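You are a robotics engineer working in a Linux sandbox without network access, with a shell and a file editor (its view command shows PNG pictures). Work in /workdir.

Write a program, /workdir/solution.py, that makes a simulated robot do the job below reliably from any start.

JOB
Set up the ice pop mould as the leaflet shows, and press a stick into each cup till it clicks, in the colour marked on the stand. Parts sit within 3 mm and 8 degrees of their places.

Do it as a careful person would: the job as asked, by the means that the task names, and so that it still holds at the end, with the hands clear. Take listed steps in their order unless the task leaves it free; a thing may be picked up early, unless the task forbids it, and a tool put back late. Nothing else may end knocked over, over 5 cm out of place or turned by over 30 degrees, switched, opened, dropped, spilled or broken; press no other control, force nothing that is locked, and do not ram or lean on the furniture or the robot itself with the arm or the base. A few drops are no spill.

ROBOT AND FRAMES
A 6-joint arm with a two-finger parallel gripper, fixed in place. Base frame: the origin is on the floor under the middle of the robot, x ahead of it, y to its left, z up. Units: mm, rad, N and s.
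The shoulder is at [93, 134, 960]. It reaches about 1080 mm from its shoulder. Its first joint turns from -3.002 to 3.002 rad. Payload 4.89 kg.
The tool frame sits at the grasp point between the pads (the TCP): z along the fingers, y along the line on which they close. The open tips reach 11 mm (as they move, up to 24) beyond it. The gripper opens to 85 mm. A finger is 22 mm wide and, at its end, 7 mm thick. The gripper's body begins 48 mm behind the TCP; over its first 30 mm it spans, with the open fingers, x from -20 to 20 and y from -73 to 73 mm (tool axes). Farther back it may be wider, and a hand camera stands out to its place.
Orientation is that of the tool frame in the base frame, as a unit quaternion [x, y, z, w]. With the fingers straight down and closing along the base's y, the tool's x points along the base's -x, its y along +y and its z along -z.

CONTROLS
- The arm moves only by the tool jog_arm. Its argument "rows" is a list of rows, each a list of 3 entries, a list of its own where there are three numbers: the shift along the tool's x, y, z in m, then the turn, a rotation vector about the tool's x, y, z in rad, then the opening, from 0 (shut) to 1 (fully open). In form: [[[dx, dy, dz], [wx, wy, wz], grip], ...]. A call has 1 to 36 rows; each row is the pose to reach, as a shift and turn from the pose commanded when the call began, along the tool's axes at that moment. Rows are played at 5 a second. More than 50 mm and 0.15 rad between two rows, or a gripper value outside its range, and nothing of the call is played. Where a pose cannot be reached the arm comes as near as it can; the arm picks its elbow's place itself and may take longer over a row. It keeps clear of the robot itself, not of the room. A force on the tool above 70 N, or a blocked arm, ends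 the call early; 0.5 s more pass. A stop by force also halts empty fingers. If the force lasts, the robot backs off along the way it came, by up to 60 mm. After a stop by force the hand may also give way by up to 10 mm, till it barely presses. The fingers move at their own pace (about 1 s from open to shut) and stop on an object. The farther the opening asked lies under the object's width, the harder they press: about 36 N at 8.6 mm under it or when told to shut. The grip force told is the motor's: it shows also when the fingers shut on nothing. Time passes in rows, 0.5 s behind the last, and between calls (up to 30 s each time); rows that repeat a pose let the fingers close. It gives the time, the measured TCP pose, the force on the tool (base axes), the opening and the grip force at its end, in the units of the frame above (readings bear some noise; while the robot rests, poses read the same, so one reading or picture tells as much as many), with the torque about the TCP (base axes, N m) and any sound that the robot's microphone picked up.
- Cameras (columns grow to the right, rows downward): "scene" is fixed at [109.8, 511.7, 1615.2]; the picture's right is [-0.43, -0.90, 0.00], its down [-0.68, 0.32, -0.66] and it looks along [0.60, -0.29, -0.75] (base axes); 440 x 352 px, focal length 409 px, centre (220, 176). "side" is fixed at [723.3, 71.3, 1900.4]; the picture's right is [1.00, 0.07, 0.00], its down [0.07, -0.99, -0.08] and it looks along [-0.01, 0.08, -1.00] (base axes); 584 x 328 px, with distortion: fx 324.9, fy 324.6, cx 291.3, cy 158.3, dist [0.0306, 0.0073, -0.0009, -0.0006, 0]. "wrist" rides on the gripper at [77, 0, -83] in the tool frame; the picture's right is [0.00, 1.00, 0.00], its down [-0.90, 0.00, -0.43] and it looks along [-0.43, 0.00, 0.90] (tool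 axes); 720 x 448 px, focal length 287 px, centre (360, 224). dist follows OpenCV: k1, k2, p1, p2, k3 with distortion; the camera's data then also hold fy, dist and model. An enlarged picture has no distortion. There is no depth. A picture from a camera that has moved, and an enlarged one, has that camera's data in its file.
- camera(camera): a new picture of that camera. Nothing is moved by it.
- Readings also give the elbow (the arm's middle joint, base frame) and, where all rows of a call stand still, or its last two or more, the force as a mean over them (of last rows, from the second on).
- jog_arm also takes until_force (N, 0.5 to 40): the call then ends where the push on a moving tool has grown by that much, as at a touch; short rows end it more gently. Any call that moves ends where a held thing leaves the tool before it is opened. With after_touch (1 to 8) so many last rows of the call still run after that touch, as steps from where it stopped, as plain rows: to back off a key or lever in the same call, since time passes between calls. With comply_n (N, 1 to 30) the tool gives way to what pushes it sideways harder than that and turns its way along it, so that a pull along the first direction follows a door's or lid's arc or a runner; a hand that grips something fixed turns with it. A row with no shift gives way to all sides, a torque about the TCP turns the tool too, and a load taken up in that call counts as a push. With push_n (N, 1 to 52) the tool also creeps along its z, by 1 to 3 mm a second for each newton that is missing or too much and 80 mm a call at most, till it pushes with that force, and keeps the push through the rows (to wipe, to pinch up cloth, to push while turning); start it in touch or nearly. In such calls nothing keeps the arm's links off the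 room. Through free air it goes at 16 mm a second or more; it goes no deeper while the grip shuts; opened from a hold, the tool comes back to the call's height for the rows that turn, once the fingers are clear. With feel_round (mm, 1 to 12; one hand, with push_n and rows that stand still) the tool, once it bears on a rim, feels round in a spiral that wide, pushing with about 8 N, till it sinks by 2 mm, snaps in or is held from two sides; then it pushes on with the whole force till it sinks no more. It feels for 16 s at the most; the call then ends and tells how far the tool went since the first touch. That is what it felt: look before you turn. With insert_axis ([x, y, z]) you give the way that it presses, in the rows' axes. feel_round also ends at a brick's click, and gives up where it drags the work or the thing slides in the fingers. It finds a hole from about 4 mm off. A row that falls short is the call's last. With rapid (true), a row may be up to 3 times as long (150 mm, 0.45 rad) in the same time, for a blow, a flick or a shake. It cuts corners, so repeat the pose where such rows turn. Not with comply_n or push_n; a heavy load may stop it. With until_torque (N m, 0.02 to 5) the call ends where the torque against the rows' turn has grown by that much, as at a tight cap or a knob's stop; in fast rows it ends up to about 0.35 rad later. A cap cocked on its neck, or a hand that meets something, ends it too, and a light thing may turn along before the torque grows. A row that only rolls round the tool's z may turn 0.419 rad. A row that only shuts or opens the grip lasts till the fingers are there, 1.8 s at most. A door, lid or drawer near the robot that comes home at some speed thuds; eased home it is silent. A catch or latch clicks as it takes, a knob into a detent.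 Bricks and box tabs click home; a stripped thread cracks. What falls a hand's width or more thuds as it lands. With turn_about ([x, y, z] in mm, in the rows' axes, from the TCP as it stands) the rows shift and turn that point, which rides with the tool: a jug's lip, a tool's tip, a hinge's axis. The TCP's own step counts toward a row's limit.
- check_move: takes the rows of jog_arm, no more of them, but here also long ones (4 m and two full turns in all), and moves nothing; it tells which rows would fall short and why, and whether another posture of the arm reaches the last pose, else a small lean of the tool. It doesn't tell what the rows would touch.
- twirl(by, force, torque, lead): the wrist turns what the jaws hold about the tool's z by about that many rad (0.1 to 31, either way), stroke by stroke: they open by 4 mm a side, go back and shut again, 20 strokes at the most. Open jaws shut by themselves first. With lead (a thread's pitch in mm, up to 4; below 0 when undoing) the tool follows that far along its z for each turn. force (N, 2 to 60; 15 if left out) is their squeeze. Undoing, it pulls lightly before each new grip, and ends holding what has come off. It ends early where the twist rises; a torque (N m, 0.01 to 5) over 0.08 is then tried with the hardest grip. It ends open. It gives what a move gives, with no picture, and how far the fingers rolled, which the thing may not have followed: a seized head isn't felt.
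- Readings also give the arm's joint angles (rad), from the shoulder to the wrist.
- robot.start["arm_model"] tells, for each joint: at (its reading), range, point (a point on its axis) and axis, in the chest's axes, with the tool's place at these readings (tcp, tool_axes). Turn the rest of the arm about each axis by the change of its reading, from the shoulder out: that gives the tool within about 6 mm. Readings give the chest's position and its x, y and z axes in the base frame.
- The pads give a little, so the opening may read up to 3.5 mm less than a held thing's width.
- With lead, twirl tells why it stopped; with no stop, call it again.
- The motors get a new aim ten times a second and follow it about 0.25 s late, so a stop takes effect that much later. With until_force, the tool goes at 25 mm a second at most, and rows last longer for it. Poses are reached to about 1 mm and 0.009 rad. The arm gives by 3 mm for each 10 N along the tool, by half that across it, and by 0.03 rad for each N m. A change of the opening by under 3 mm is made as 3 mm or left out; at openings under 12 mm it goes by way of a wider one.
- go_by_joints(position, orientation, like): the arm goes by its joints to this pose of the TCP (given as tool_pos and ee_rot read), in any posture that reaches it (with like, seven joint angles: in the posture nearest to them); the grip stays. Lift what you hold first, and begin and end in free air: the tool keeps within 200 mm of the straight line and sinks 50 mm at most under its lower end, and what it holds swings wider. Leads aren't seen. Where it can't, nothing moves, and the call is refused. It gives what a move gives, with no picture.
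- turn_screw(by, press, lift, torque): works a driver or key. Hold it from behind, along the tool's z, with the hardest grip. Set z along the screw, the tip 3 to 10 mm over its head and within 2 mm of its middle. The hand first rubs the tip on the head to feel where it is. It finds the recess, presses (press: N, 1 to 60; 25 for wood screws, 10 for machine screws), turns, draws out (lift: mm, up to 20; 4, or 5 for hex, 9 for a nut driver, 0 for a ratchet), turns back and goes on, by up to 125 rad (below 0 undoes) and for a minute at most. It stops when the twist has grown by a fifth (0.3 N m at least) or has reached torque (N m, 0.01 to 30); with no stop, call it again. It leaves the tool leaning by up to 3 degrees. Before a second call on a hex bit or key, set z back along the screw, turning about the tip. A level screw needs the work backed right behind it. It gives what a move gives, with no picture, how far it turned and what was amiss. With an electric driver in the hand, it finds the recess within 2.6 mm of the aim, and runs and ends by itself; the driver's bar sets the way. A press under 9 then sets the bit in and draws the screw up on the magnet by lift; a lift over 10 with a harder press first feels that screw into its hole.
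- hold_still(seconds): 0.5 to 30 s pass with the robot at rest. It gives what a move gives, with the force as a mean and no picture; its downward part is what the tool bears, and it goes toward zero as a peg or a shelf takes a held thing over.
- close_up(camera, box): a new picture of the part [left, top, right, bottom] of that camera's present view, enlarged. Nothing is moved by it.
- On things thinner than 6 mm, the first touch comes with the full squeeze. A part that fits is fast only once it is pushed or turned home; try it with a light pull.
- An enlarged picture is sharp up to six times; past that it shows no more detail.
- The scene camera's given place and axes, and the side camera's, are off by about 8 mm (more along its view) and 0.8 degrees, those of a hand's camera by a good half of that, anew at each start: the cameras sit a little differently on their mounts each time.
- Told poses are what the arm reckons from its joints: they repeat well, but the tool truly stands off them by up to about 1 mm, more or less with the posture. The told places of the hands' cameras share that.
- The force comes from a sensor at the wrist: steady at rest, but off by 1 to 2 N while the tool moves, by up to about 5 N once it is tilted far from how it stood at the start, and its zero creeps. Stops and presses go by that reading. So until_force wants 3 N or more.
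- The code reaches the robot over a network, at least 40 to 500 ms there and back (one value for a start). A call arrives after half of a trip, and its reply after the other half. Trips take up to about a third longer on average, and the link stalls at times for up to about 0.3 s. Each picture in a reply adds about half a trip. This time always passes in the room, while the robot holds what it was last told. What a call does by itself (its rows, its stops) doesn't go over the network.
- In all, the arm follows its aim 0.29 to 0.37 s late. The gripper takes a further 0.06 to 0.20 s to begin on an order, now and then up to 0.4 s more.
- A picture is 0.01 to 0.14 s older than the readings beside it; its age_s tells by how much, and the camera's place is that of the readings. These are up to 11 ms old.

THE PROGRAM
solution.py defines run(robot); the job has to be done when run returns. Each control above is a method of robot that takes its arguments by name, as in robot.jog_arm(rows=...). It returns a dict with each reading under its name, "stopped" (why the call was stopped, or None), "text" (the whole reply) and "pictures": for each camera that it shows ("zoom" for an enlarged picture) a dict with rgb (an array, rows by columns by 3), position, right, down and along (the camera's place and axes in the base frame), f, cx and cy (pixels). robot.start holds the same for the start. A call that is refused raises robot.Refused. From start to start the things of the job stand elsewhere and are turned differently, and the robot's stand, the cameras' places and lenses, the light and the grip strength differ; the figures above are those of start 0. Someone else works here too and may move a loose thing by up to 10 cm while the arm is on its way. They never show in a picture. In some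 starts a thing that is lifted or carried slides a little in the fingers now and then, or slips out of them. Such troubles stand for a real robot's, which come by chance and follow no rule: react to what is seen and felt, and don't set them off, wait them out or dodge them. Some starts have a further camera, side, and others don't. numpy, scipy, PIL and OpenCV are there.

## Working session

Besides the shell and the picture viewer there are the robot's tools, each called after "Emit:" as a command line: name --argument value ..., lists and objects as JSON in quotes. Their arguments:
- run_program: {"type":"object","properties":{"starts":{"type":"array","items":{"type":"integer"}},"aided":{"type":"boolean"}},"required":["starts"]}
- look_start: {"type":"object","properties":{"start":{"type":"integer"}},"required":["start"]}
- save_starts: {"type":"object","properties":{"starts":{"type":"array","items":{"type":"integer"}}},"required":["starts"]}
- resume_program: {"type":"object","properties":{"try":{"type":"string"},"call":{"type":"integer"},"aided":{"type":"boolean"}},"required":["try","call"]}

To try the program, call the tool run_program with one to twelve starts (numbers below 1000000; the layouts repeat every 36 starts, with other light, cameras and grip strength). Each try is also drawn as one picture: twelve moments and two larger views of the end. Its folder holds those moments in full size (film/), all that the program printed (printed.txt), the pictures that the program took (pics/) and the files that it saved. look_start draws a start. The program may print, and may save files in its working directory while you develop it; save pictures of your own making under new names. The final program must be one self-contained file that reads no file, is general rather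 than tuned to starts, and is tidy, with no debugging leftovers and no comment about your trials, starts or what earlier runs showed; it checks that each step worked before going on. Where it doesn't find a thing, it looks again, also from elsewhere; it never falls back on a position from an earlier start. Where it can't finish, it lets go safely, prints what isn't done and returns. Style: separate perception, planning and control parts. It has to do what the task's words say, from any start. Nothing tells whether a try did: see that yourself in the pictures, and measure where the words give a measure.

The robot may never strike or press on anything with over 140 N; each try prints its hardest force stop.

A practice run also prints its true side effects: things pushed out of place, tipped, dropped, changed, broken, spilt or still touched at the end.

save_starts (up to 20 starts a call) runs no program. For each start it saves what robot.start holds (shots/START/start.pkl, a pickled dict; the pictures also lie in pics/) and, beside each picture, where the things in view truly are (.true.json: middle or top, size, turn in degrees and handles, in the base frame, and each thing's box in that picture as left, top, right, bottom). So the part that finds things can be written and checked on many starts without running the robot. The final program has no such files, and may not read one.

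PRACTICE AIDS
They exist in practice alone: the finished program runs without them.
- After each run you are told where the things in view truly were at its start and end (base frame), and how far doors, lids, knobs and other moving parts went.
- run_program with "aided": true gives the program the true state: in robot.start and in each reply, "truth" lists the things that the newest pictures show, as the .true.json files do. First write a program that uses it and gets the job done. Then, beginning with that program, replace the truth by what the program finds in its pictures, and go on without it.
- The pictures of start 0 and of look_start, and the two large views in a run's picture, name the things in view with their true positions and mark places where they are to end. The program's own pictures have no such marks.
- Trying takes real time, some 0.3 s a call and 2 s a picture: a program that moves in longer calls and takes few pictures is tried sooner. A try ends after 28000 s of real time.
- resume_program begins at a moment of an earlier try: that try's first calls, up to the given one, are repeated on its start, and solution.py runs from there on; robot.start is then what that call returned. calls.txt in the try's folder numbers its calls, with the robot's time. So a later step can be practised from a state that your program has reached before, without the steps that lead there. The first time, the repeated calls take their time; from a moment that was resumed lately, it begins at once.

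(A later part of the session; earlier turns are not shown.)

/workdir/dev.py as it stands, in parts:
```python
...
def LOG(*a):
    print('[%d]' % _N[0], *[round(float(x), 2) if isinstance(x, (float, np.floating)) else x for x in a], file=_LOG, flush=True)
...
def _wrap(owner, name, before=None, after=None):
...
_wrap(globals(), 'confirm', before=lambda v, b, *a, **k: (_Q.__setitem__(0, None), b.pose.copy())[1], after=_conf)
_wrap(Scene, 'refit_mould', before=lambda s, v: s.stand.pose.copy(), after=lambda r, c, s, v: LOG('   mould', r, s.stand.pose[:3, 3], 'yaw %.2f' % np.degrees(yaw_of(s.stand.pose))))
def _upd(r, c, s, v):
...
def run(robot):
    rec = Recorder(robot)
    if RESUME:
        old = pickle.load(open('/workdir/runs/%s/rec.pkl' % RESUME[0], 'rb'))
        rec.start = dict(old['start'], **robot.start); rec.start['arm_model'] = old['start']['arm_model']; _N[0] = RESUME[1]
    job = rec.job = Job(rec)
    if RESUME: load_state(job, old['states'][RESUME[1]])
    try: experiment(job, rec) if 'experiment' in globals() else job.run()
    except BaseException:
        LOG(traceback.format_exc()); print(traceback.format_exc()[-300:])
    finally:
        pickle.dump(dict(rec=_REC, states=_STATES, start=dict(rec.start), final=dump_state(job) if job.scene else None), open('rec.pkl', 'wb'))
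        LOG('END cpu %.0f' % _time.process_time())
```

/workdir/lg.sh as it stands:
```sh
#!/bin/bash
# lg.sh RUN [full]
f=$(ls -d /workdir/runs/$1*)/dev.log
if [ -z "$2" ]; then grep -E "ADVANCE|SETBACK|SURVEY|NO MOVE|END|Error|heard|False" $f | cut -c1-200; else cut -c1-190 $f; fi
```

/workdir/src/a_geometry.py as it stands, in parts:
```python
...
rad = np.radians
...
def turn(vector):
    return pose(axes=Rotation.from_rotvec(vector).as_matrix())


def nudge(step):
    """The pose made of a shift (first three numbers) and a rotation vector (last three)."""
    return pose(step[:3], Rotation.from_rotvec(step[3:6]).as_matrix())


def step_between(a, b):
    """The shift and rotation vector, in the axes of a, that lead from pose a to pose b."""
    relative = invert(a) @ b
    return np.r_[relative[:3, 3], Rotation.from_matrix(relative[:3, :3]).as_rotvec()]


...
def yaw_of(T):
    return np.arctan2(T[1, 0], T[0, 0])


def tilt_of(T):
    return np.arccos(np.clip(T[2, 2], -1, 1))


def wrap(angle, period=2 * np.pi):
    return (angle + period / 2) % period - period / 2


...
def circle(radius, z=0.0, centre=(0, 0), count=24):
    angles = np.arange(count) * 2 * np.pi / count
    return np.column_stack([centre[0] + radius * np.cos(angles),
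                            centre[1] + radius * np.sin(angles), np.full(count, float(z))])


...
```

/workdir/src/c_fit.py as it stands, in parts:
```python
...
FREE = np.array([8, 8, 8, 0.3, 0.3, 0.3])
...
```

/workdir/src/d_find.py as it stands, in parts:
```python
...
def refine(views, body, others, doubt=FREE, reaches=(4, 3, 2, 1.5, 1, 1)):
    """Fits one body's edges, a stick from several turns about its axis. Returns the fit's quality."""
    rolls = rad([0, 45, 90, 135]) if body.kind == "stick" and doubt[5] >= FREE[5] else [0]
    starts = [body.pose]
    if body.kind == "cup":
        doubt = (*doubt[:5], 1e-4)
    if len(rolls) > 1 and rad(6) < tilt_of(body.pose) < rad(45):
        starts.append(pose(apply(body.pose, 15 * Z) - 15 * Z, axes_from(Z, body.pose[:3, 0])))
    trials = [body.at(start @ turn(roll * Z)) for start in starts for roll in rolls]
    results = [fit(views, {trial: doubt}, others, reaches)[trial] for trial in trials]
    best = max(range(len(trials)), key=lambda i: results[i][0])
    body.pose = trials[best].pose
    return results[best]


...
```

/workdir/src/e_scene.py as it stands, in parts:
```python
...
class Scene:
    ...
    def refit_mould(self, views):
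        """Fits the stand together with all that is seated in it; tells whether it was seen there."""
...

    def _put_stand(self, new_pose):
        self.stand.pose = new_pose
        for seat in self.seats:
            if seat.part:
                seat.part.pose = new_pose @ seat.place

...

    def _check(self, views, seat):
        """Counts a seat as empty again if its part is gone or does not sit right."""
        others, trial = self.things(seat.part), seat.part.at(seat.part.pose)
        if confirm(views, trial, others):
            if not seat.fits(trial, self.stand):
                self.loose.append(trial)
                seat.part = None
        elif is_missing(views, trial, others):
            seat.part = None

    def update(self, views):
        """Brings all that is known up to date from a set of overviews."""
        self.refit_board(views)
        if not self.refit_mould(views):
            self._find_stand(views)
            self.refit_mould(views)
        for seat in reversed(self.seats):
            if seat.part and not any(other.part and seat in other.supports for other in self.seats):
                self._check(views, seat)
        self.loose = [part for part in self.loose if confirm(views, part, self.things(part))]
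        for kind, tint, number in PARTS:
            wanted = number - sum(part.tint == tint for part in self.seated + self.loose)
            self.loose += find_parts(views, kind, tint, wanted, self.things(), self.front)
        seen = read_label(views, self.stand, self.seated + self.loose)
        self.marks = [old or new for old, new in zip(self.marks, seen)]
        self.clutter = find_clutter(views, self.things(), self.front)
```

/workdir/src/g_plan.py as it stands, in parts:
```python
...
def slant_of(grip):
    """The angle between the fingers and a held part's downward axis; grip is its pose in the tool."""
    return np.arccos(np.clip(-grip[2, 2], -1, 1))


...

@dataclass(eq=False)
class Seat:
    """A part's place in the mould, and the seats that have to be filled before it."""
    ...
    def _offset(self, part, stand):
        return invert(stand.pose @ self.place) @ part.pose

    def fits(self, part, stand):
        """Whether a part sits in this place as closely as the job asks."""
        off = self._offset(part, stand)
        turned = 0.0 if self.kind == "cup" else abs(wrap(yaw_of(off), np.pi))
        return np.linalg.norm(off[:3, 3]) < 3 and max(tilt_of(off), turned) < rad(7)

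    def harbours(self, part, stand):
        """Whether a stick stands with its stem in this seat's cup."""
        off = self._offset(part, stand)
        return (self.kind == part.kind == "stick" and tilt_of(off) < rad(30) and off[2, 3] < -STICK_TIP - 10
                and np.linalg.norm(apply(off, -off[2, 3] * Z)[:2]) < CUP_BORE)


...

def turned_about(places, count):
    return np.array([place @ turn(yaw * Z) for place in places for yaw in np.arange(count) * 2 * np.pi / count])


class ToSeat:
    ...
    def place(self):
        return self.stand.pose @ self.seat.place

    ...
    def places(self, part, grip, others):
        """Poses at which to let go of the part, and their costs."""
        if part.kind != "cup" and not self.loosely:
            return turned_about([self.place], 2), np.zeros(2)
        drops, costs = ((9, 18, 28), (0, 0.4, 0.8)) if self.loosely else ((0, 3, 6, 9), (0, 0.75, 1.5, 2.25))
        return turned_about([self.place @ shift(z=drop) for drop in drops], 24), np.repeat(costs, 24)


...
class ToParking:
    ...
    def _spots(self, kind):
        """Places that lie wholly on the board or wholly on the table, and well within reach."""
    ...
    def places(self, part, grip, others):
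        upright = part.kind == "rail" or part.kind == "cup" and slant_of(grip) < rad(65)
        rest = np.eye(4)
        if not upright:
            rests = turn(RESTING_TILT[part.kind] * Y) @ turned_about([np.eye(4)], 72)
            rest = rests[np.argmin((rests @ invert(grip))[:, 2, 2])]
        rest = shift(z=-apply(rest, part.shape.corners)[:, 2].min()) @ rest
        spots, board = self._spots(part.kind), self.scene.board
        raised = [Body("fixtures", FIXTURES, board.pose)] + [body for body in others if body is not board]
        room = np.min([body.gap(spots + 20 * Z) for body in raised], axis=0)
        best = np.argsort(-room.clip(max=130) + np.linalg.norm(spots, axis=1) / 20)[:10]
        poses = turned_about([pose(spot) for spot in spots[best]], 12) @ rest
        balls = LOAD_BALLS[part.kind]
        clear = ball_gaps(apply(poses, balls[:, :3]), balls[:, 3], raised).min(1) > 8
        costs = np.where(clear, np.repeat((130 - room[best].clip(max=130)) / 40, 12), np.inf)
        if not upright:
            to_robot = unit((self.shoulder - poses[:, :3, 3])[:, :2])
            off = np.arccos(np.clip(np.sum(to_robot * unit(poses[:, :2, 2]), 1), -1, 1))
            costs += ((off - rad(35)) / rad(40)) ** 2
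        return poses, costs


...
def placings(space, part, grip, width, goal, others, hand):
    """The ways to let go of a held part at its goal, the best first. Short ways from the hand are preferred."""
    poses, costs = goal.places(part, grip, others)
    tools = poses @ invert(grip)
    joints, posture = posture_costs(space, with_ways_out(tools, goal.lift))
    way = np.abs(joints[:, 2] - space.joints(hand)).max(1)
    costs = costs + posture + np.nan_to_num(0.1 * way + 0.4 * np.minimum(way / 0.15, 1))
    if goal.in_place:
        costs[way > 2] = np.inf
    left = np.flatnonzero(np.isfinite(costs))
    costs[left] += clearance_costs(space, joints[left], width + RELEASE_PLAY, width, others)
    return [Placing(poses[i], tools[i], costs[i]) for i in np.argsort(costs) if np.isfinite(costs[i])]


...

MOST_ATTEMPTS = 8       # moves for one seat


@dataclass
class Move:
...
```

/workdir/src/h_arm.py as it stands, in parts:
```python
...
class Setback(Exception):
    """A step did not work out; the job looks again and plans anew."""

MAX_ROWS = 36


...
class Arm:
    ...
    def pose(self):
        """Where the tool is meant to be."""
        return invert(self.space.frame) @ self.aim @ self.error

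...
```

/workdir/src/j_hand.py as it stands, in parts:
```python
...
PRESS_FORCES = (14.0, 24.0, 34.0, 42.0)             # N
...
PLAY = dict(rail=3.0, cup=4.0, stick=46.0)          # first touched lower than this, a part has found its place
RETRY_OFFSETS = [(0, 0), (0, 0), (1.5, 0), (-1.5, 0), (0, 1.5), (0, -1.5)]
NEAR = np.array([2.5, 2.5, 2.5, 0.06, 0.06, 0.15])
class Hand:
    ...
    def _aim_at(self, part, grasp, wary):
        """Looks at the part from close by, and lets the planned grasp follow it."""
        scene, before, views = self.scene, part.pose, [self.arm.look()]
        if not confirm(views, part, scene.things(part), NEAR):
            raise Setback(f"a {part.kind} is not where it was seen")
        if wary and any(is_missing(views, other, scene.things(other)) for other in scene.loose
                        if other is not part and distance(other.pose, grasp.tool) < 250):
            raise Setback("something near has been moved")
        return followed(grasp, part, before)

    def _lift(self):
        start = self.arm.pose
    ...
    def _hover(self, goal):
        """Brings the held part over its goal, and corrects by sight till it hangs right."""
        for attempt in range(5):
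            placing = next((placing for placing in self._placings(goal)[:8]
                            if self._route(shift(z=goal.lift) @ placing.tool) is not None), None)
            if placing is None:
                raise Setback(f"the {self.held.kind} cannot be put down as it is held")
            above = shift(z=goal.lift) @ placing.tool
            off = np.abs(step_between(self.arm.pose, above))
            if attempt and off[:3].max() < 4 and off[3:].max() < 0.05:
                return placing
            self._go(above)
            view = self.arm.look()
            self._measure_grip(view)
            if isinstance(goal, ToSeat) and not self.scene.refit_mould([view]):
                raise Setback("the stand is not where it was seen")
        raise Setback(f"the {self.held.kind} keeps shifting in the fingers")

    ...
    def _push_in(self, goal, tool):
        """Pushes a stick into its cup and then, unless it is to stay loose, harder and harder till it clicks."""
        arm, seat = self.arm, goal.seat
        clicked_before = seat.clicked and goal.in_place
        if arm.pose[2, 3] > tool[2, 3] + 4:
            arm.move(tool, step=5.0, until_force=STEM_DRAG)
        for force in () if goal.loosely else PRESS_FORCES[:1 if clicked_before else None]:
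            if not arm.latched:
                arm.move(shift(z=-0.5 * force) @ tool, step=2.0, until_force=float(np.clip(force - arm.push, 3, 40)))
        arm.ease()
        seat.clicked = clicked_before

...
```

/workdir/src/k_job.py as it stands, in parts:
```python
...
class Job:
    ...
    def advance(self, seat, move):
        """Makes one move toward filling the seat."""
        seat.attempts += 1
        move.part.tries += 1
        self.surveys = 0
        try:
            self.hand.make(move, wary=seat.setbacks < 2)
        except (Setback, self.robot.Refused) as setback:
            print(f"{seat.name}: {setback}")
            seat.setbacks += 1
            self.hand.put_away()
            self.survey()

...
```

```bash
cd /workdir && ./lg.sh 018_start1 f | awk -F'[][]' '($2>=396 && $2<=416)' | cut -c1-170; for s in 1 3; do grep -E "confirm True (cup|rail)" runs/018_start$s/dev.log | awk '{print $4,$(NF-2),$NF}' | sort | awk '{printf "%s %s %s | ", $1,$2,$3}' | cut -c1-900; echo; done
```

```text
[396] ADVANCE front right stick t 882.6 cpu 100 | stick green [-399.9  -13.4   17.4] yaw 33.5 tilt 106.7 head -61 -> ToSeat  cost 4.1+2.3 w 24 slant 60 lean 47/60
[397]     jog 3 {} t 885.5 [-411.5    1.8  190.2] F [-0.4 -0.5  0.3] op 38.4 ff 0.0 
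[399]    confirm True stick green [-401.2  -11.1   17.8] yaw 35.7 tilt 106.3 head -61 moved [ 0.1 -0.4 -2.7 -0.4 -0.2 -7.8] edges 0.78/113 share 0.99/1.00
[401]     jog 6 {'until_force': 5.0} t 892.8 [-383.4  -41.    26.7] F [-0.9 -0.9 -1.2] op 38.4 ff 0.1 
[402]     jog 3 {} t 894.7 [-383.4  -41.    26.7] F [-0.8 -0.9 -0.9] op 24.7 ff 44.7 
[403]     jog 7 {'until_force': 10.0} t 897.5 [-383.3  -40.7   66.6] F [-1.  -0.3 -0.9] op 24.7 ff 44.8 
[404]    confirm True stick green [-403.6   -6.4   58.6] yaw 40.7 tilt 107.0 head -60 moved [ 0.2 -0.6 -5.8  0.1  1.2 -9.7] edges 0.74/44 share 0.92/0.86
[406]    confirm True stick green [ 58.2 -34.3 178. ] yaw -179.7 tilt 1.5 head -151 moved [-1.1  0.1  1.2 -0.6  1.2  0.2] edges 0.74/42 share 0.93/0.86
[406]    mould True [ 0.8 -0.1  8.5] yaw -0.01
[406]    hover: tool [ 67.3 -47.5 139.8] part [ 56.9 -32.2 104.5] lean 60 grip [-21.6   0.9  33.5] slant 60.4 off [-0.2  0.9  2.8  0.5  0.2  1.5]
[408]     jog 17 {'until_force': 5.0} t 911.9 [ 67.3 -46.8 139.8] F [-1.1  0.5  2.2] op 24.7 ff 44.5 
[409]     jog 5 {'until_force': 11.8} t 913.7 [ 67.6 -47.  139.8] F [-0.9  0.8  0.8] op 24.7 ff 44.7 stopped in row 5: force
[410]     jog 9 {'until_force': 23.2} t 916.0 [ 67.2 -46.2 139.1] F [-0.9  0.5  0.8] op 24.7 ff 44.4 stopped in row 8: force
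[411]     jog 11 {'until_force': 33.2} t 918.8 [ 67.  -44.1 137.4] F [-1.   0.8  1.3] op 24.3 ff 45.0 stopped in row 11: force
[412]     jog 12 {'until_force': 40.0} t 921.7 [ 68.1 -43.1 134.5] F [-3.2 -0.1 -1.3] op 24.7 ff 44.7 heard: snap / stopped in row 11: force
[413]     jog 3 {} t 923.5 [ 68.9 -43.7 135.1] F [-0.8  0.4 -0.5] op 33.4 ff 0.1 
[414]     jog 8 {'until_force': 10.0} t 926.8 [ 92.7 -80.6 159.6] F [-1.1  0.3 -0.8] op 33.4 ff 0.0 
[415]    confirm True stick green [ 57.7 -31.1 104.1] yaw 176.6 tilt 0.7 head 1 moved [-0.8 -1.1  4.8  0.1 -0.6 -3.3] edges 0.83/89 share 0.99/0.67
[415]   SEATED front right stick
cup 0.69/133 0.73/0.97 | cup 0.70/133 0.65/0.88 | cup 0.74/154 0.75/1.00 | cup 0.77/152 0.81/1.00 | cup 0.79/153 0.82/1.00 | cup 0.80/137 0.86/0.97 | cup 0.80/153 0.76/1.00 | cup 0.81/152 0.79/1.00 | cup 0.82/136 0.86/0.88 | cup 0.85/138 0.86/0.88 | cup 0.85/138 0.93/0.97 | cup 0.86/140 0.94/0.88 | cup 0.86/153 0.96/1.00 | cup 0.88/137 0.87/0.94 | cup 0.89/109 0.89/0.50 | cup 0.89/113 0.94/0.50 | cup 0.89/137 0.87/0.88 | cup 0.90/109 0.92/0.50 | cup 0.90/136 0.93/0.88 | cup 0.90/136 0.95/0.88 | cup 0.92/138 0.95/0.88 | cup 0.94/109 0.98/0.50 | cup 0.94/111 0.98/0.50 | cup 0.95/120 0.98/0.56 | rail 0.89/269 0.98/0.91 | rail 0.91/257 0.98/0.91 | rail 0.94/169 0.98/0.82 | rail 0.94/232 0.94/0.91 | rail 0.95/170 0.98/0.82 | rail 0.95/230 0.97/0.91 | rail 0.95/279 0.98/1.00 | rail 0.96/257 0.98/1.00 | 

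cup 0.74/151 0.73/1.00 | cup 0.77/135 0.73/0.94 | cup 0.78/136 0.80/0.94 | cup 0.82/138 0.86/0.88 | cup 0.82/152 0.84/1.00 | cup 0.85/138 0.93/0.94 | cup 0.87/135 0.88/0.94 | cup 0.87/141 0.89/1.00 | cup 0.88/136 0.91/0.97 | cup 0.88/136 0.93/0.94 | cup 0.89/151 0.86/1.00 | cup 0.90/137 0.95/0.94 | cup 0.92/109 0.93/0.50 | cup 0.92/137 0.85/0.88 | cup 0.92/140 0.97/0.97 | cup 0.92/151 0.93/1.00 | cup 0.93/151 0.93/1.00 | cup 0.93/152 0.92/1.00 | cup 0.94/109 0.92/0.50 | cup 0.94/109 0.97/0.50 | cup 0.94/109 0.98/0.50 | cup 0.95/139 0.96/1.00 | cup 0.96/109 0.98/0.50 | cup 0.97/109 0.98/0.50 | rail 0.93/171 0.98/0.82 | rail 0.94/302 0.98/1.00 | rail 0.95/171 0.98/0.82 | rail 0.95/184 0.98/0.73 | rail 0.95/226 0.98/1.00 | rail 0.95/280 0.98/1.00 | rail 0.96/238 0.98/1.00 | rail 0.97/184 0.98/0.73 | 
```

```bash
cd /workdir && cat > ed.py <<'E'
def sub(p, *pairs):
    p='/workdir/'+(p if '/' in p or p.endswith('dev.py') else 'src/'+p); s=open(p).read()
    for a,b in zip(pairs[::2],pairs[1::2]):
        assert s.count(a)==1,(s.count(a),a)
        s=s.replace(a,b)
    open(p,'w').write(s)
E
python3 - <<'E'
from ed import sub
sub('d_find.py','''if body.kind == "stick" and doubt[5] >= FREE[5] else [0]''','''if body.kind == "stick" and doubt[5] > 0.1 else [0]''')
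sub('e_scene.py','''    def _put_stand(self, new_pose):''','''    def follow_mould(self, view):
        """Checks the mould in a view past a held part. So little of it shows there that a small shift
        is only half believed, and not at all before it holds a cup."""
        before = self.stand.pose
        seen = self.refit_mould([view])
        step = step_between(before, self.stand.pose)
        if np.linalg.norm(step[:2]) < 4 and abs(step[5]) < rad(2):
            self._put_stand(before @ nudge(step * 0.5 * any(part.kind == "cup" for part in self.seated)))
        return seen

    def _put_stand(self, new_pose):''',
'''        for seat in reversed(self.seats):
            if seat.part and not any(other.part and seat in other.supports for other in self.seats):
                self._check(views, seat)
''','''        for seat in reversed(self.seats):
            if seat.part and not any(seat in other.supports and self._taken(other) for other in self.seats):
                self._check(views, seat)
''','''    def _check(self, views, seat):''','''    def _taken(self, seat):
        return seat.part or any(seat.harbours(part, self.stand) for part in self.loose)

    def _check(self, views, seat):''')
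sub('g_plan.py','''        """Whether a part sits in this place as closely as the job asks."""
        off = self._offset(part, stand)
        turned = 0.0 if self.kind == "cup" else abs(wrap(yaw_of(off), np.pi))
        return np.linalg.norm(off[:3, 3]) < 3 and max(tilt_of(off), turned) < rad(7)
''','''        """Whether a part is seen in this place. Pegs, holes and plugs centre it better than it can be
        seen; but a stick turns freely, and is set right while there are attempts to spare."""
        off = self._offset(part, stand)
        turned = 0.0 if self.kind == "cup" else abs(wrap(yaw_of(off), np.pi))
        return (np.linalg.norm(off[:3, 3]) < 6 and tilt_of(off) < rad(7)
                and turned < rad(4 if self.attempts < MOST_ATTEMPTS - 2 else 7))
''','''MOST_ATTEMPTS = 8       # moves for one seat


''','','''@dataclass(eq=False)
class Seat:''','''MOST_ATTEMPTS = 10      # moves for one seat


@dataclass(eq=False)
class Seat:''',
'''def turned_about(places, count):
    return np.array([place @ turn(yaw * Z) for place in places for yaw in np.arange(count) * 2 * np.pi / count])
''','''def turned_about(places, count):
    turns = [turn(yaw * Z) for yaw in np.arange(count) * 2 * np.pi / count]
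    return np.reshape([place @ each for place in places for each in turns], (-1, 4, 4))
''','''    poses, costs = goal.places(part, grip, others)
''','''    poses, costs = goal.places(part, grip, others)
    if not len(poses):
        return []
''','''        spots, board = self._spots(part.kind), self.scene.board
''','''        spots, board = self._spots(part.kind), self.scene.board
        if not len(spots):
            return [], []
''')
sub('h_arm.py','''MAX_ROWS = 36
''','''class SecondThought(Setback):
    """A close look has shown a part otherwise than was planned for; a new plan is enough."""


MAX_ROWS = 36
''')
sub('j_hand.py','''RETRY_OFFSETS = [(0, 0), (0, 0), (1.5, 0), (-1.5, 0), (0, 1.5), (0, -1.5)]''',
'''RETRY_OFFSETS = np.vstack([(0, 0, 0), circle(1.7, count=6)[[0, 3, 1, 4, 2, 5]], circle(3.2, count=7)])''',
'''not self.scene.refit_mould([view])''','''not self.scene.follow_mould(view)''',
'''            raise Setback("something near has been moved")
''','''            raise Setback("something near has been moved")
        if part.kind == "stick" and abs(before[:3, 0] @ part.pose[:3, 0]) < np.cos(rad(18)):
            raise SecondThought("the stick is turned another way")
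''','''        for force in () if goal.loosely else PRESS_FORCES[:1 if clicked_before else None]:
''','''        presses = 0 if goal.loosely else 1 if clicked_before else 2 if slant_of(self.grip) > rad(35) else None
        for force in PRESS_FORCES[:presses]:
''','''        """Pushes a stick into its cup and then, unless it is to stay loose, harder and harder till it clicks."""''',
'''        """Pushes a stick into its cup and then, unless it is to stay loose, harder and harder till it clicks.
        The hardest pushes are kept for a grip from above; from the side, the stick would pivot in the fingers."""''')
sub('k_job.py','''        except (Setback, self.robot.Refused) as setback:
            print(f"{seat.name}: {setback}")
''','''        except SecondThought:
            pass
        except (Setback, self.robot.Refused) as setback:
            print(f"{seat.name}: {setback}")
''')
sub('dev.py',"_wrap(Scene, 'refit_mould',","_wrap(Scene, 'follow_mould', after=lambda r, c, s, v: LOG('   follow', s.stand.pose[:3, 3]))\n_wrap(Scene, 'refit_mould',")
E
python3 build.py dev
```

```text
2168 lines
```

Emit:
run_program --starts '[2,7,9,12,14,19]' --aided true

```text
start 2: the program ran to its end; ended at 1325 s after 638 calls; force stops 0; side effects: none; picture: runs/019_start2/film.png
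truly, at the start (base frame, mm): blue rail middle [725.0, 322.0, 766.0], turned -45.0 degrees; blue rail middle [1044.0, 4.0, 766.0], turned -45.0 degrees; mould cup middle [538.0, 358.0, 756.0], turned -126.0 degrees; mould cup middle [489.0, 303.0, 781.0], turned -40.0 degrees; mould cup middle [694.0, 62.0, 781.0], turned -129.0 degrees; mould cup middle [562.0, 197.0, 781.0], turned -152.0 degrees; mould cup middle [661.0, 279.0, 790.0], turned -45.0 degrees; mould cup middle [892.0, 257.0, 781.0], turned 26.0 degrees; red pop stick middle [1017.0, -235.0, 763.0], turned 171.0 degrees; yellow pop stick middle [740.0, -5.0, 763.0], turned 104.0 degrees; green pop stick middle [1122.0, 51.0, 763.0], turned -2.0 degrees; red pop stick middle [1076.0, -159.0, 763.0], turned 54.0 degrees; yellow pop stick middle [955.0, -14.0, 804.0], turned -45.0 degrees; green pop stick middle [953.0, -163.0, 763.0], turned 145.0 degrees; mould stand middle [813.0, 92.0, 794.0], turned -45.0 degrees
truly, at the end (base frame, mm): blue rail middle [790.0, 69.0, 828.0], turned -45.0 degrees; blue rail middle [835.0, 115.0, 828.0], turned -45.0 degrees; mould cup middle [830.0, 30.0, 804.0], turned 139.0 degrees; mould cup middle [750.0, 108.0, 804.0], turned -90.0 degrees; mould cup middle [796.0, 153.0, 804.0], turned -139.0 degrees; mould cup middle [875.0, 75.0, 804.0], turned 75.0 degrees; mould cup middle [834.0, 114.0, 804.0], turned -43.0 degrees; mould cup middle [790.0, 69.0, 804.0], turned -1.0 degrees; red pop stick middle [795.0, 154.0, 833.0], turned 135.0 degrees; yellow pop stick middle [789.0, 69.0, 833.0], turned 136.0 degrees; green pop stick middle [874.0, 75.0, 833.0], turned -45.0 degrees; red pop stick middle [749.0, 108.0, 833.0], turned 135.0 degrees; yellow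 pop stick middle [835.0, 114.0, 834.0], turned -45.0 degrees; green pop stick middle [829.0, 30.0, 833.0], turned -45.0 degrees; mould stand middle [813.0, 92.0, 794.0], turned -45.0 degrees; mould board middle [838.0, 117.0, 775.0], turned -45.0 degrees
back rail: a rail did not come up
back rail: the rail does not go into its place
back rail: the rail does not go into its place
The mould is set up.

start 7: the program ran to its end; ended at 975 s after 446 calls; force stops 0; side effects: none; picture: runs/019_start7/film.png
truly, at the start (base frame, mm): blue rail middle [655.0, 393.0, 766.0], turned -45.0 degrees; blue rail middle [973.0, 75.0, 766.0], turned -45.0 degrees; mould cup middle [503.0, 442.0, 781.0], turned 47.0 degrees; mould cup middle [471.0, 280.0, 781.0], turned 80.0 degrees; mould cup middle [625.0, 115.0, 781.0], turned -179.0 degrees; mould cup middle [406.0, 382.0, 781.0], turned 152.0 degrees; mould cup middle [500.0, 366.0, 790.0], turned 125.0 degrees; mould cup middle [938.0, 218.0, 781.0], turned 2.0 degrees; red pop stick middle [814.0, -81.0, 763.0], turned -52.0 degrees; yellow pop stick middle [753.0, -32.0, 762.0], turned -86.0 degrees; green pop stick middle [1144.0, -37.0, 762.0], turned 104.0 degrees; red pop stick middle [910.0, -155.0, 763.0], turned -76.0 degrees; yellow pop stick middle [884.0, 57.0, 804.0], turned -45.0 degrees; green pop stick middle [930.0, -24.0, 804.0], turned 116.0 degrees
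truly, at the end (base frame, mm): blue rail middle [767.0, 185.0, 828.0], turned -45.0 degrees; blue rail middle [722.0, 140.0, 828.0], turned 135.0 degrees; mould cup middle [682.0, 180.0, 804.0], turned 35.0 degrees; mould cup middle [768.0, 185.0, 804.0], turned 96.0 degrees; mould cup middle [728.0, 226.0, 804.0], turned -146.0 degrees; mould cup middle [723.0, 140.0, 804.0], turned 135.0 degrees; mould cup middle [807.0, 146.0, 804.0], turned 136.0 degrees; mould cup middle [762.0, 100.0, 804.0], turned -38.0 degrees; red pop stick middle [682.0, 180.0, 834.0], turned 135.0 degrees; yellow pop stick middle [723.0, 140.0, 834.0], turned -45.0 degrees; green pop stick middle [855.0, 332.0, 763.0], turned 91.0 degrees; red pop stick middle [728.0, 226.0, 833.0], turned 135.0 degrees; yellow pop stick middle [768.0, 185.0, 834.0], turned -45.0 degrees; green pop stick middle [807.0, 145.0, 834.0], turned 135.0 degrees; mould stand middle [744.0, 163.0, 794.0], turned -45.0 degrees; mould board middle [768.0, 188.0, 775.0], turned -45.0 degrees
back rail: the stick is not seen where it was put
front right stick: the fingers met something on the way to a stick
front right stick: the fingers met something on the way to a stick
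front right stick: the fingers met something on the way to a stick
front right stick: no way is found to bring a part there
Not done: front right stick.

start 9: the program ran to its end; ended at 823 s after 318 calls; force stops 0; side effects: none; picture: runs/019_start9/film.png
truly, at the start (base frame, mm): blue rail middle [725.0, 252.0, 766.0], turned -45.0 degrees; blue rail middle [1044.0, -66.0, 766.0], turned -45.0 degrees; mould cup middle [523.0, 183.0, 781.0], turned -130.0 degrees; mould cup middle [592.0, 337.0, 781.0], turned -176.0 degrees; mould cup middle [590.0, 59.0, 781.0], turned -135.0 degrees; mould cup middle [612.0, 181.0, 790.0], turned -69.0 degrees; mould cup middle [474.0, 253.0, 781.0], turned 159.0 degrees; mould cup middle [872.0, 195.0, 781.0], turned -58.0 degrees; red pop stick middle [1058.0, -219.0, 763.0], turned -28.0 degrees; yellow pop stick middle [862.0, -189.0, 762.0], turned 3.0 degrees; green pop stick middle [1056.0, 29.0, 763.0], turned 144.0 degrees; red pop stick middle [979.0, -314.0, 763.0], turned -11.0 degrees; yellow pop stick middle [729.0, -71.0, 763.0], turned -44.0 degrees; green pop stick middle [898.0, -236.0, 763.0], turned 75.0 degrees
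truly, at the end (base frame, mm): blue rail middle [836.0, 44.0, 828.0], turned -45.0 degrees; blue rail middle [791.0, -1.0, 828.0], turned 135.0 degrees; mould cup middle [876.0, 5.0, 804.0], turned 152.0 degrees; mould cup middle [752.0, 38.0, 804.0], turned 167.0 degrees; mould cup middle [797.0, 83.0, 804.0], turned -92.0 degrees; mould cup middle [836.0, 45.0, 804.0], turned -126.0 degrees; mould cup middle [792.0, -2.0, 804.0], turned 136.0 degrees; mould cup middle [831.0, -41.0, 804.0], turned -124.0 degrees; red pop stick middle [1058.0, -219.0, 763.0], turned -28.0 degrees; yellow pop stick middle [862.0, -189.0, 762.0], turned 3.0 degrees; green pop stick middle [1060.0, 28.0, 763.0], turned 144.0 degrees; red pop stick middle [797.0, 83.0, 834.0], turned 135.0 degrees; yellow pop stick middle [837.0, 44.0, 833.0], turned 135.0 degrees; green pop stick middle [898.0, -236.0, 763.0], turned 75.0 degrees; mould board middle [838.0, 46.0, 775.0], turned -45.0 degrees; mould stand middle [813.0, 21.0, 794.0], turned -45.0 degrees
front right cup: the move was cut short
back right stick: the stick cannot be put down as it is held
~~~^^^^^^^^^^^^^^^^^^^^^^
  File "solution.py", line 2101, in call
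    if len(_REC) > MAXCALLS or _SB[0] > MAXSETBACKS: raise KeyboardInterrupt('development limit')
                                                     ^^^^^^^^^^^^^^^^^^^^^^^^^^^^^^^^^^^^^^^^^^^^
KeyboardInterrupt: development limit

start 12: the program ran to its end; ended at 794 s after 349 calls; force stops 0; side effects: mould stick is still touched; picture: runs/019_start12/film.png
truly, at the start (base frame, mm): blue rail middle [690.0, 287.0, 766.0], turned -45.0 degrees; blue rail middle [1008.0, -31.0, 766.0], turned -45.0 degrees; mould cup middle [544.0, 175.0, 781.0], turned -22.0 degrees; mould cup middle [441.0, 253.0, 781.0], turned 154.0 degrees; mould cup middle [593.0, 40.0, 781.0], turned -99.0 degrees; mould cup middle [564.0, 253.0, 790.0], turned -41.0 degrees; mould cup middle [528.0, 332.0, 781.0], turned 150.0 degrees; mould cup middle [910.0, 183.0, 781.0], turned 38.0 degrees; red pop stick middle [861.0, -164.0, 763.0], turned -28.0 degrees; yellow pop stick middle [724.0, -70.0, 763.0], turned -137.0 degrees; green pop stick middle [1100.0, -233.0, 763.0], turned -161.0 degrees; red pop stick middle [1011.0, -141.0, 804.0], turned -45.0 degrees; yellow pop stick middle [766.0, -127.0, 763.0], turned 105.0 degrees; green pop stick middle [1101.0, -154.0, 763.0], turned 59.0 degrees; mould stand middle [778.0, 57.0, 794.0], turned -45.0 degrees
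truly, at the end (base frame, mm): blue rail middle [801.0, 79.0, 828.0], turned -45.0 degrees; blue rail middle [755.0, 34.0, 828.0], turned 135.0 degrees; mould cup middle [800.0, 79.0, 804.0], turned -78.0 degrees; mould cup middle [755.0, 35.0, 804.0], turned 173.0 degrees; mould cup middle [762.0, 120.0, 804.0], turned -68.0 degrees; mould cup middle [840.0, 40.0, 804.0], turned -19.0 degrees; mould cup middle [716.0, 74.0, 804.0], turned 97.0 degrees; mould cup middle [795.0, -6.0, 804.0], turned 9.0 degrees; red pop stick middle [861.0, -164.0, 763.0], turned -28.0 degrees; yellow pop stick middle [800.0, 80.0, 834.0], turned 135.0 degrees; green pop stick middle [1100.0, -233.0, 763.0], turned -161.0 degrees; red pop stick middle [762.0, 119.0, 834.0], turned -45.0 degrees; yellow pop stick middle [766.0, -127.0, 763.0], turned 105.0 degrees; green pop stick middle [494.0, 387.0, 803.0], turned 108.0 degrees; folded orange t-shirt middle [287.0, 516.0, 771.0], turned -44.0 degrees; folded orange t-shirt middle [283.0, 517.0, 750.0], turned -46.0 degrees
back rail: the stick is not seen where it was put
back left stick: the stick cannot be put down as it is held
back right stick: the stick cannot be put down as it is held
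back right stick: the stick cannot be put down as it is held
~~~^^^^^^^^^^^^^^^^^^^^^^
  File "solution.py", line 2101, in call
    if len(_REC) > MAXCALLS or _SB[0] > MAXSETBACKS: raise KeyboardInterrupt('development limit')
                                                     ^^^^^^^^^^^^^^^^^^^^^^^^^^^^^^^^^^^^^^^^^^^^
KeyboardInterrupt: development limit

start 14: the program ran to its end; ended at 637 s after 246 calls; force stops 0; side effects: none; picture: runs/019_start14/film.png
truly, at the start (base frame, mm): blue rail middle [725.0, 393.0, 766.0], turned -45.0 degrees; blue rail middle [1044.0, 75.0, 766.0], turned -45.0 degrees; mould cup middle [501.0, 320.0, 756.0], turned -55.0 degrees; mould cup middle [664.0, 363.0, 790.0], turned -42.0 degrees; mould cup middle [665.0, 115.0, 781.0], turned 139.0 degrees; mould cup middle [555.0, 479.0, 781.0], turned -85.0 degrees; mould cup middle [527.0, 414.0, 781.0], turned 59.0 degrees; mould cup middle [944.0, 267.0, 781.0], turned -49.0 degrees; red pop stick middle [976.0, -12.0, 799.0], turned 170.0 degrees; yellow pop stick middle [906.0, 8.0, 804.0], turned -45.0 degrees; green pop stick middle [1084.0, -88.0, 763.0], turned -140.0 degrees; red pop stick middle [980.0, -163.0, 763.0], turned 167.0 degrees; yellow pop stick middle [761.0, 20.0, 763.0], turned 150.0 degrees; green pop stick middle [876.0, -74.0, 763.0], turned 83.0 degrees; folded orange t-shirt middle [322.0, 622.0, 771.0], turned -44.0 degrees; folded orange t-shirt middle [319.0, 623.0, 750.0], turned -46.0 degrees
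truly, at the end (base frame, mm): blue rail middle [836.0, 185.0, 828.0], turned -45.0 degrees; blue rail middle [791.0, 140.0, 828.0], turned 135.0 degrees; mould cup middle [501.0, 320.0, 756.0], turned -55.0 degrees; mould cup middle [836.0, 185.0, 804.0], turned -30.0 degrees; mould cup middle [796.0, 224.0, 804.0], turned 138.0 degrees; mould cup middle [751.0, 178.0, 804.0], turned -86.0 degrees; mould cup middle [875.0, 145.0, 804.0], turned -17.0 degrees; mould cup middle [791.0, 139.0, 804.0], turned -100.0 degrees; red pop stick middle [976.0, -12.0, 799.0], turned 170.0 degrees; yellow pop stick middle [906.0, 8.0, 804.0], turned -45.0 degrees; green pop stick middle [442.0, 409.0, 763.0], turned -160.0 degrees; red pop stick middle [980.0, -163.0, 763.0], turned 167.0 degrees; yellow pop stick middle [761.0, 20.0, 763.0], turned 150.0 degrees; green pop stick middle [876.0, -74.0, 763.0], turned 83.0 degrees; folded orange t-shirt middle [322.0, 622.0, 771.0], turned -44.0 degrees; folded orange t-shirt middle [319.0, 623.0, 750.0], turned -46.0 degrees
front rail: the rail is not seen in the fingers
front right cup: the move was cut short
front right cup: the move was cut short
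front right cup: the move was cut short
front right cup: the move was cut short
front right cup: the move was cut short
~~~^^^^^^^^^^^^^^^^^^^^^^
  File "solution.py", line 2101, in call
    if len(_REC) > MAXCALLS or _SB[0] > MAXSETBACKS: raise KeyboardInterrupt('development limit')
                                                     ^^^^^^^^^^^^^^^^^^^^^^^^^^^^^^^^^^^^^^^^^^^^
KeyboardInterrupt: development limit

start 19: the program ran to its end; ended at 583 s after 226 calls; force stops 0; side effects: none; picture: runs/019_start19/film.png
truly, at the start (base frame, mm): blue rail middle [725.0, 393.0, 766.0], turned -45.0 degrees; blue rail middle [1044.0, 75.0, 766.0], turned -45.0 degrees; mould cup middle [491.0, 407.0, 781.0], turned 64.0 degrees; mould cup middle [553.0, 232.0, 781.0], turned -25.0 degrees; mould cup middle [698.0, 262.0, 790.0], turned 155.0 degrees; mould cup middle [519.0, 303.0, 756.0], turned -51.0 degrees; mould cup middle [593.0, 369.0, 790.0], turned 134.0 degrees; mould cup middle [677.0, 139.0, 781.0], turned -147.0 degrees; red pop stick middle [1101.0, 115.0, 763.0], turned 110.0 degrees; yellow pop stick middle [836.0, -23.0, 763.0], turned 112.0 degrees; green pop stick middle [986.0, -167.0, 763.0], turned 39.0 degrees; red pop stick middle [911.0, -109.0, 763.0], turned 154.0 degrees; yellow pop stick middle [752.0, 47.0, 763.0], turned 29.0 degrees; green pop stick middle [1065.0, -57.0, 804.0], turned -106.0 degrees; mould stand middle [813.0, 163.0, 794.0], turned -45.0 degrees
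truly, at the end (base frame, mm): blue rail middle [836.0, 185.0, 828.0], turned -45.0 degrees; blue rail middle [790.0, 140.0, 828.0], turned -45.0 degrees; mould cup middle [751.0, 181.0, 804.0], turned 28.0 degrees; mould cup middle [790.0, 141.0, 804.0], turned -65.0 degrees; mould cup middle [797.0, 225.0, 804.0], turned 130.0 degrees; mould cup middle [519.0, 303.0, 756.0], turned -51.0 degrees; mould cup middle [875.0, 145.0, 804.0], turned 66.0 degrees; mould cup middle [837.0, 185.0, 804.0], turned 177.0 degrees; red pop stick middle [1101.0, 115.0, 763.0], turned 110.0 degrees; yellow pop stick middle [836.0, -23.0, 763.0], turned 112.0 degrees; green pop stick middle [986.0, -167.0, 763.0], turned 39.0 degrees; red pop stick middle [911.0, -109.0, 763.0], turned 154.0 degrees; yellow pop stick middle [752.0, 47.0, 763.0], turned 29.0 degrees; green pop stick middle [1065.0, -57.0, 804.0], turned -106.0 degrees; mould stand middle [813.0, 163.0, 794.0], turned -45.0 degrees; folded orange t-shirt middle [322.0, 622.0, 771.0], turned -44.0 degrees
front rail: the rail is not seen in the fingers
front rail: the rail cannot be put down as it is held
front rail: the rail cannot be put down as it is held
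front right cup: the move was cut short
~~~^^^^^^^^^^^^^^^^^^^^^^
  File "solution.py", line 2101, in call
    if len(_REC) > MAXCALLS or _SB[0] > MAXSETBACKS: raise KeyboardInterrupt('development limit')
                                                     ^^^^^^^^^^^^^^^^^^^^^^^^^^^^^^^^^^^^^^^^^^^^
KeyboardInterrupt: development limit
```

```bash
cd /workdir; cat > lg.sh <<'E'
#!/bin/bash
# lg.sh RUN [from to]
f=$(ls -d /workdir/runs/$1)/dev.log
if [ -z "$2" ]; then grep -E "ADVANCE|SETBACK|NO MOVE|END|Error|thud|pop" $f | sed -e 's/ t [0-9.]* cpu [0-9]* |/ |/' -e 's/ADVANCE //' -e 's/  */ /g' | cut -c1-160; else awk -F'[][]' -v a=$2 -v b=$3 '($2>=a && $2<=b)' $f | grep -v "^\[[0-9]*\]       [a-z]" | sed -e 's/ t [0-9.]* / /' -e 's/  */ /g' -e "s/'until_force'://" | cut -c1-170; fi
E
./lg.sh 019_start2 53 60;  ./lg.sh 019_start2 | head -24
```

```text
[53] jog 3 {} [-332.9 245.9 48.4] F [ 0.1 -0.5 -0.2] op 12.0 ff 0.1 
[54] jog 8 { 10.0} [-333.1 245.1 98.4] F [ 0.3 -0.3 -1.4] op 12.0 ff 0.2 
[55] confirm True stick green [-320.1 225.6 17.2] yaw 123.8 tilt 108.3 head -60 moved [ 1.4 0.2 -0.2 -0. 1.3 -1.2] edges 0.95/185 share 0.99/1.00
[56] ADVANCE back rail cpu 47 | rail blue [-225.8 101.5 26.2] yaw 0.0 tilt 0.4 head 85 -> ToSeat cost 0.7+0.5 w 44 slant 0 lean 0/0
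[57] jog 3 {} [-332.3 244.9 190. ] F [ 0.2 -0.5 -1.5] op 58.0 ff 0.0 
[59] confirm True rail blue [-225.6 101.3 26.9] yaw 0.0 tilt 0.1 head -76 moved [ 0.1 -0.2 0.7 0.5 0. -0. ] edges 0.93/211 share 0.98/0.91
[19] back rail | stick red [361.7 19.4 19.2] yaw 157.2 tilt 105.5 head 99 -> ToParking stem cost 7.2+3.7 w 4 slant 156 lean 54/49
[22] SETBACK the stick is turned another way
[22] back rail | stick red [361.5 21. 18. ] yaw 97.5 tilt 106.5 head 100 -> ToParking stem cost 7.5+3.7 w 8 slant 156 lean 54/49
[38] back rail | stick green [253.8 182.3 19. ] yaw 43.1 tilt 110.1 head -50 -> ToParking stem cost 5.8+1.4 w 8 slant 105 lean 43/2
[56] back rail | rail blue [-225.8 101.5 26.2] yaw 0.0 tilt 0.4 head 85 -> ToSeat cost 0.7+0.5 w 44 slant 0 lean 0/0
[63] SETBACK a rail did not come up
[79] back rail | rail blue [-224.9 100.2 26.4] yaw -0.9 tilt 0.2 head 130 -> ToSeat cost 0.8+0.5 w 44 slant 0 lean 0/0
[157] SETBACK the rail does not go into its place
[157] SETBACK the rail cannot be put down as it is held
[177] front rail | rail blue [-224.9 99.6 26.5] yaw -0.8 tilt 0.1 head -29 -> ToSeat cost 0.8+0.5 w 44 slant 0 lean 0/0
[193] back rail | rail blue [225. 101.8 26.1] yaw 0.0 tilt 0.2 head -46 -> ToSeat cost 6.1+2.1 w 44 slant 31 lean 31/31
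[271] SETBACK the rail does not go into its place
[271] SETBACK the rail cannot be put down as it is held
[291] back rail | rail blue [223.5 99.1 26.2] yaw -3.1 tilt 0.3 head -92 -> ToSeat cost 5.8+2.7 w 44 slant 41 lean 41/41
[307] back left cup | cup white [ -63.3 -104.9 0.8] yaw 175.2 tilt 0.2 head 136 -> ToSeat cost 0.4+2.0 w 39 slant 0 lean 0/0
[323] back middle cup | cup white [-240.5 25.2 9.9] yaw -62.3 tilt 0.1 head 88 -> ToSeat cost 0.4+2.1 w 39 slant 0 lean 0/0
[340] back right cup | cup white [-252.1 -102.9 0.9] yaw 79.5 tilt 0.3 head 162 -> ToSeat cost 0.4+2.2 w 39 slant 0 lean 0/0
[356] front left cup | cup white [-378.9 -80. 0.8] yaw 61.7 tilt 0.3 head 47 -> ToSeat cost 0.4+2.0 w 39 slant 0 lean 0/0
[372] front middle cup | cup white [-61.5 172.5 0.8] yaw 177.8 tilt 0.1 head -94 -> ToSeat cost 0.6+2.5 w 39 slant 10 lean 10/10
[388] front right cup | cup white [-346.5 10.3 12.6] yaw -75.9 tilt 84.9 head -156 -> ToSeat cost 2.1+4.6 w 39 slant 50 lean 35/50
[419] back left stick | stick red [367.2 -93.2 19.3] yaw -158.5 tilt 106.9 head -144 -> ToSeat cost 3.3+2.0 w 14 slant 52 lean 54/53
[438] back left stick | stick red [-55.8 31.3 108.2] yaw -179.9 tilt 0.7 head 26 -> ToSeat in place cost 0.3+0.4 w 12 slant 0 lean 1/0
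[449] back middle stick | stick yellow [174.9 25.4 77.3] yaw 179.5 tilt 1.0 head -66 -> ToSeat cost 0.7+0.7 w 12 slant 15 lean 15/15
[466] back right stick | stick green [-320.1 224.5 20.8] yaw 121.6 tilt 108.2 head -60 -> ToSeat loosely cost 3.0+2.2 w 12 slant 60 lean 48/60
```

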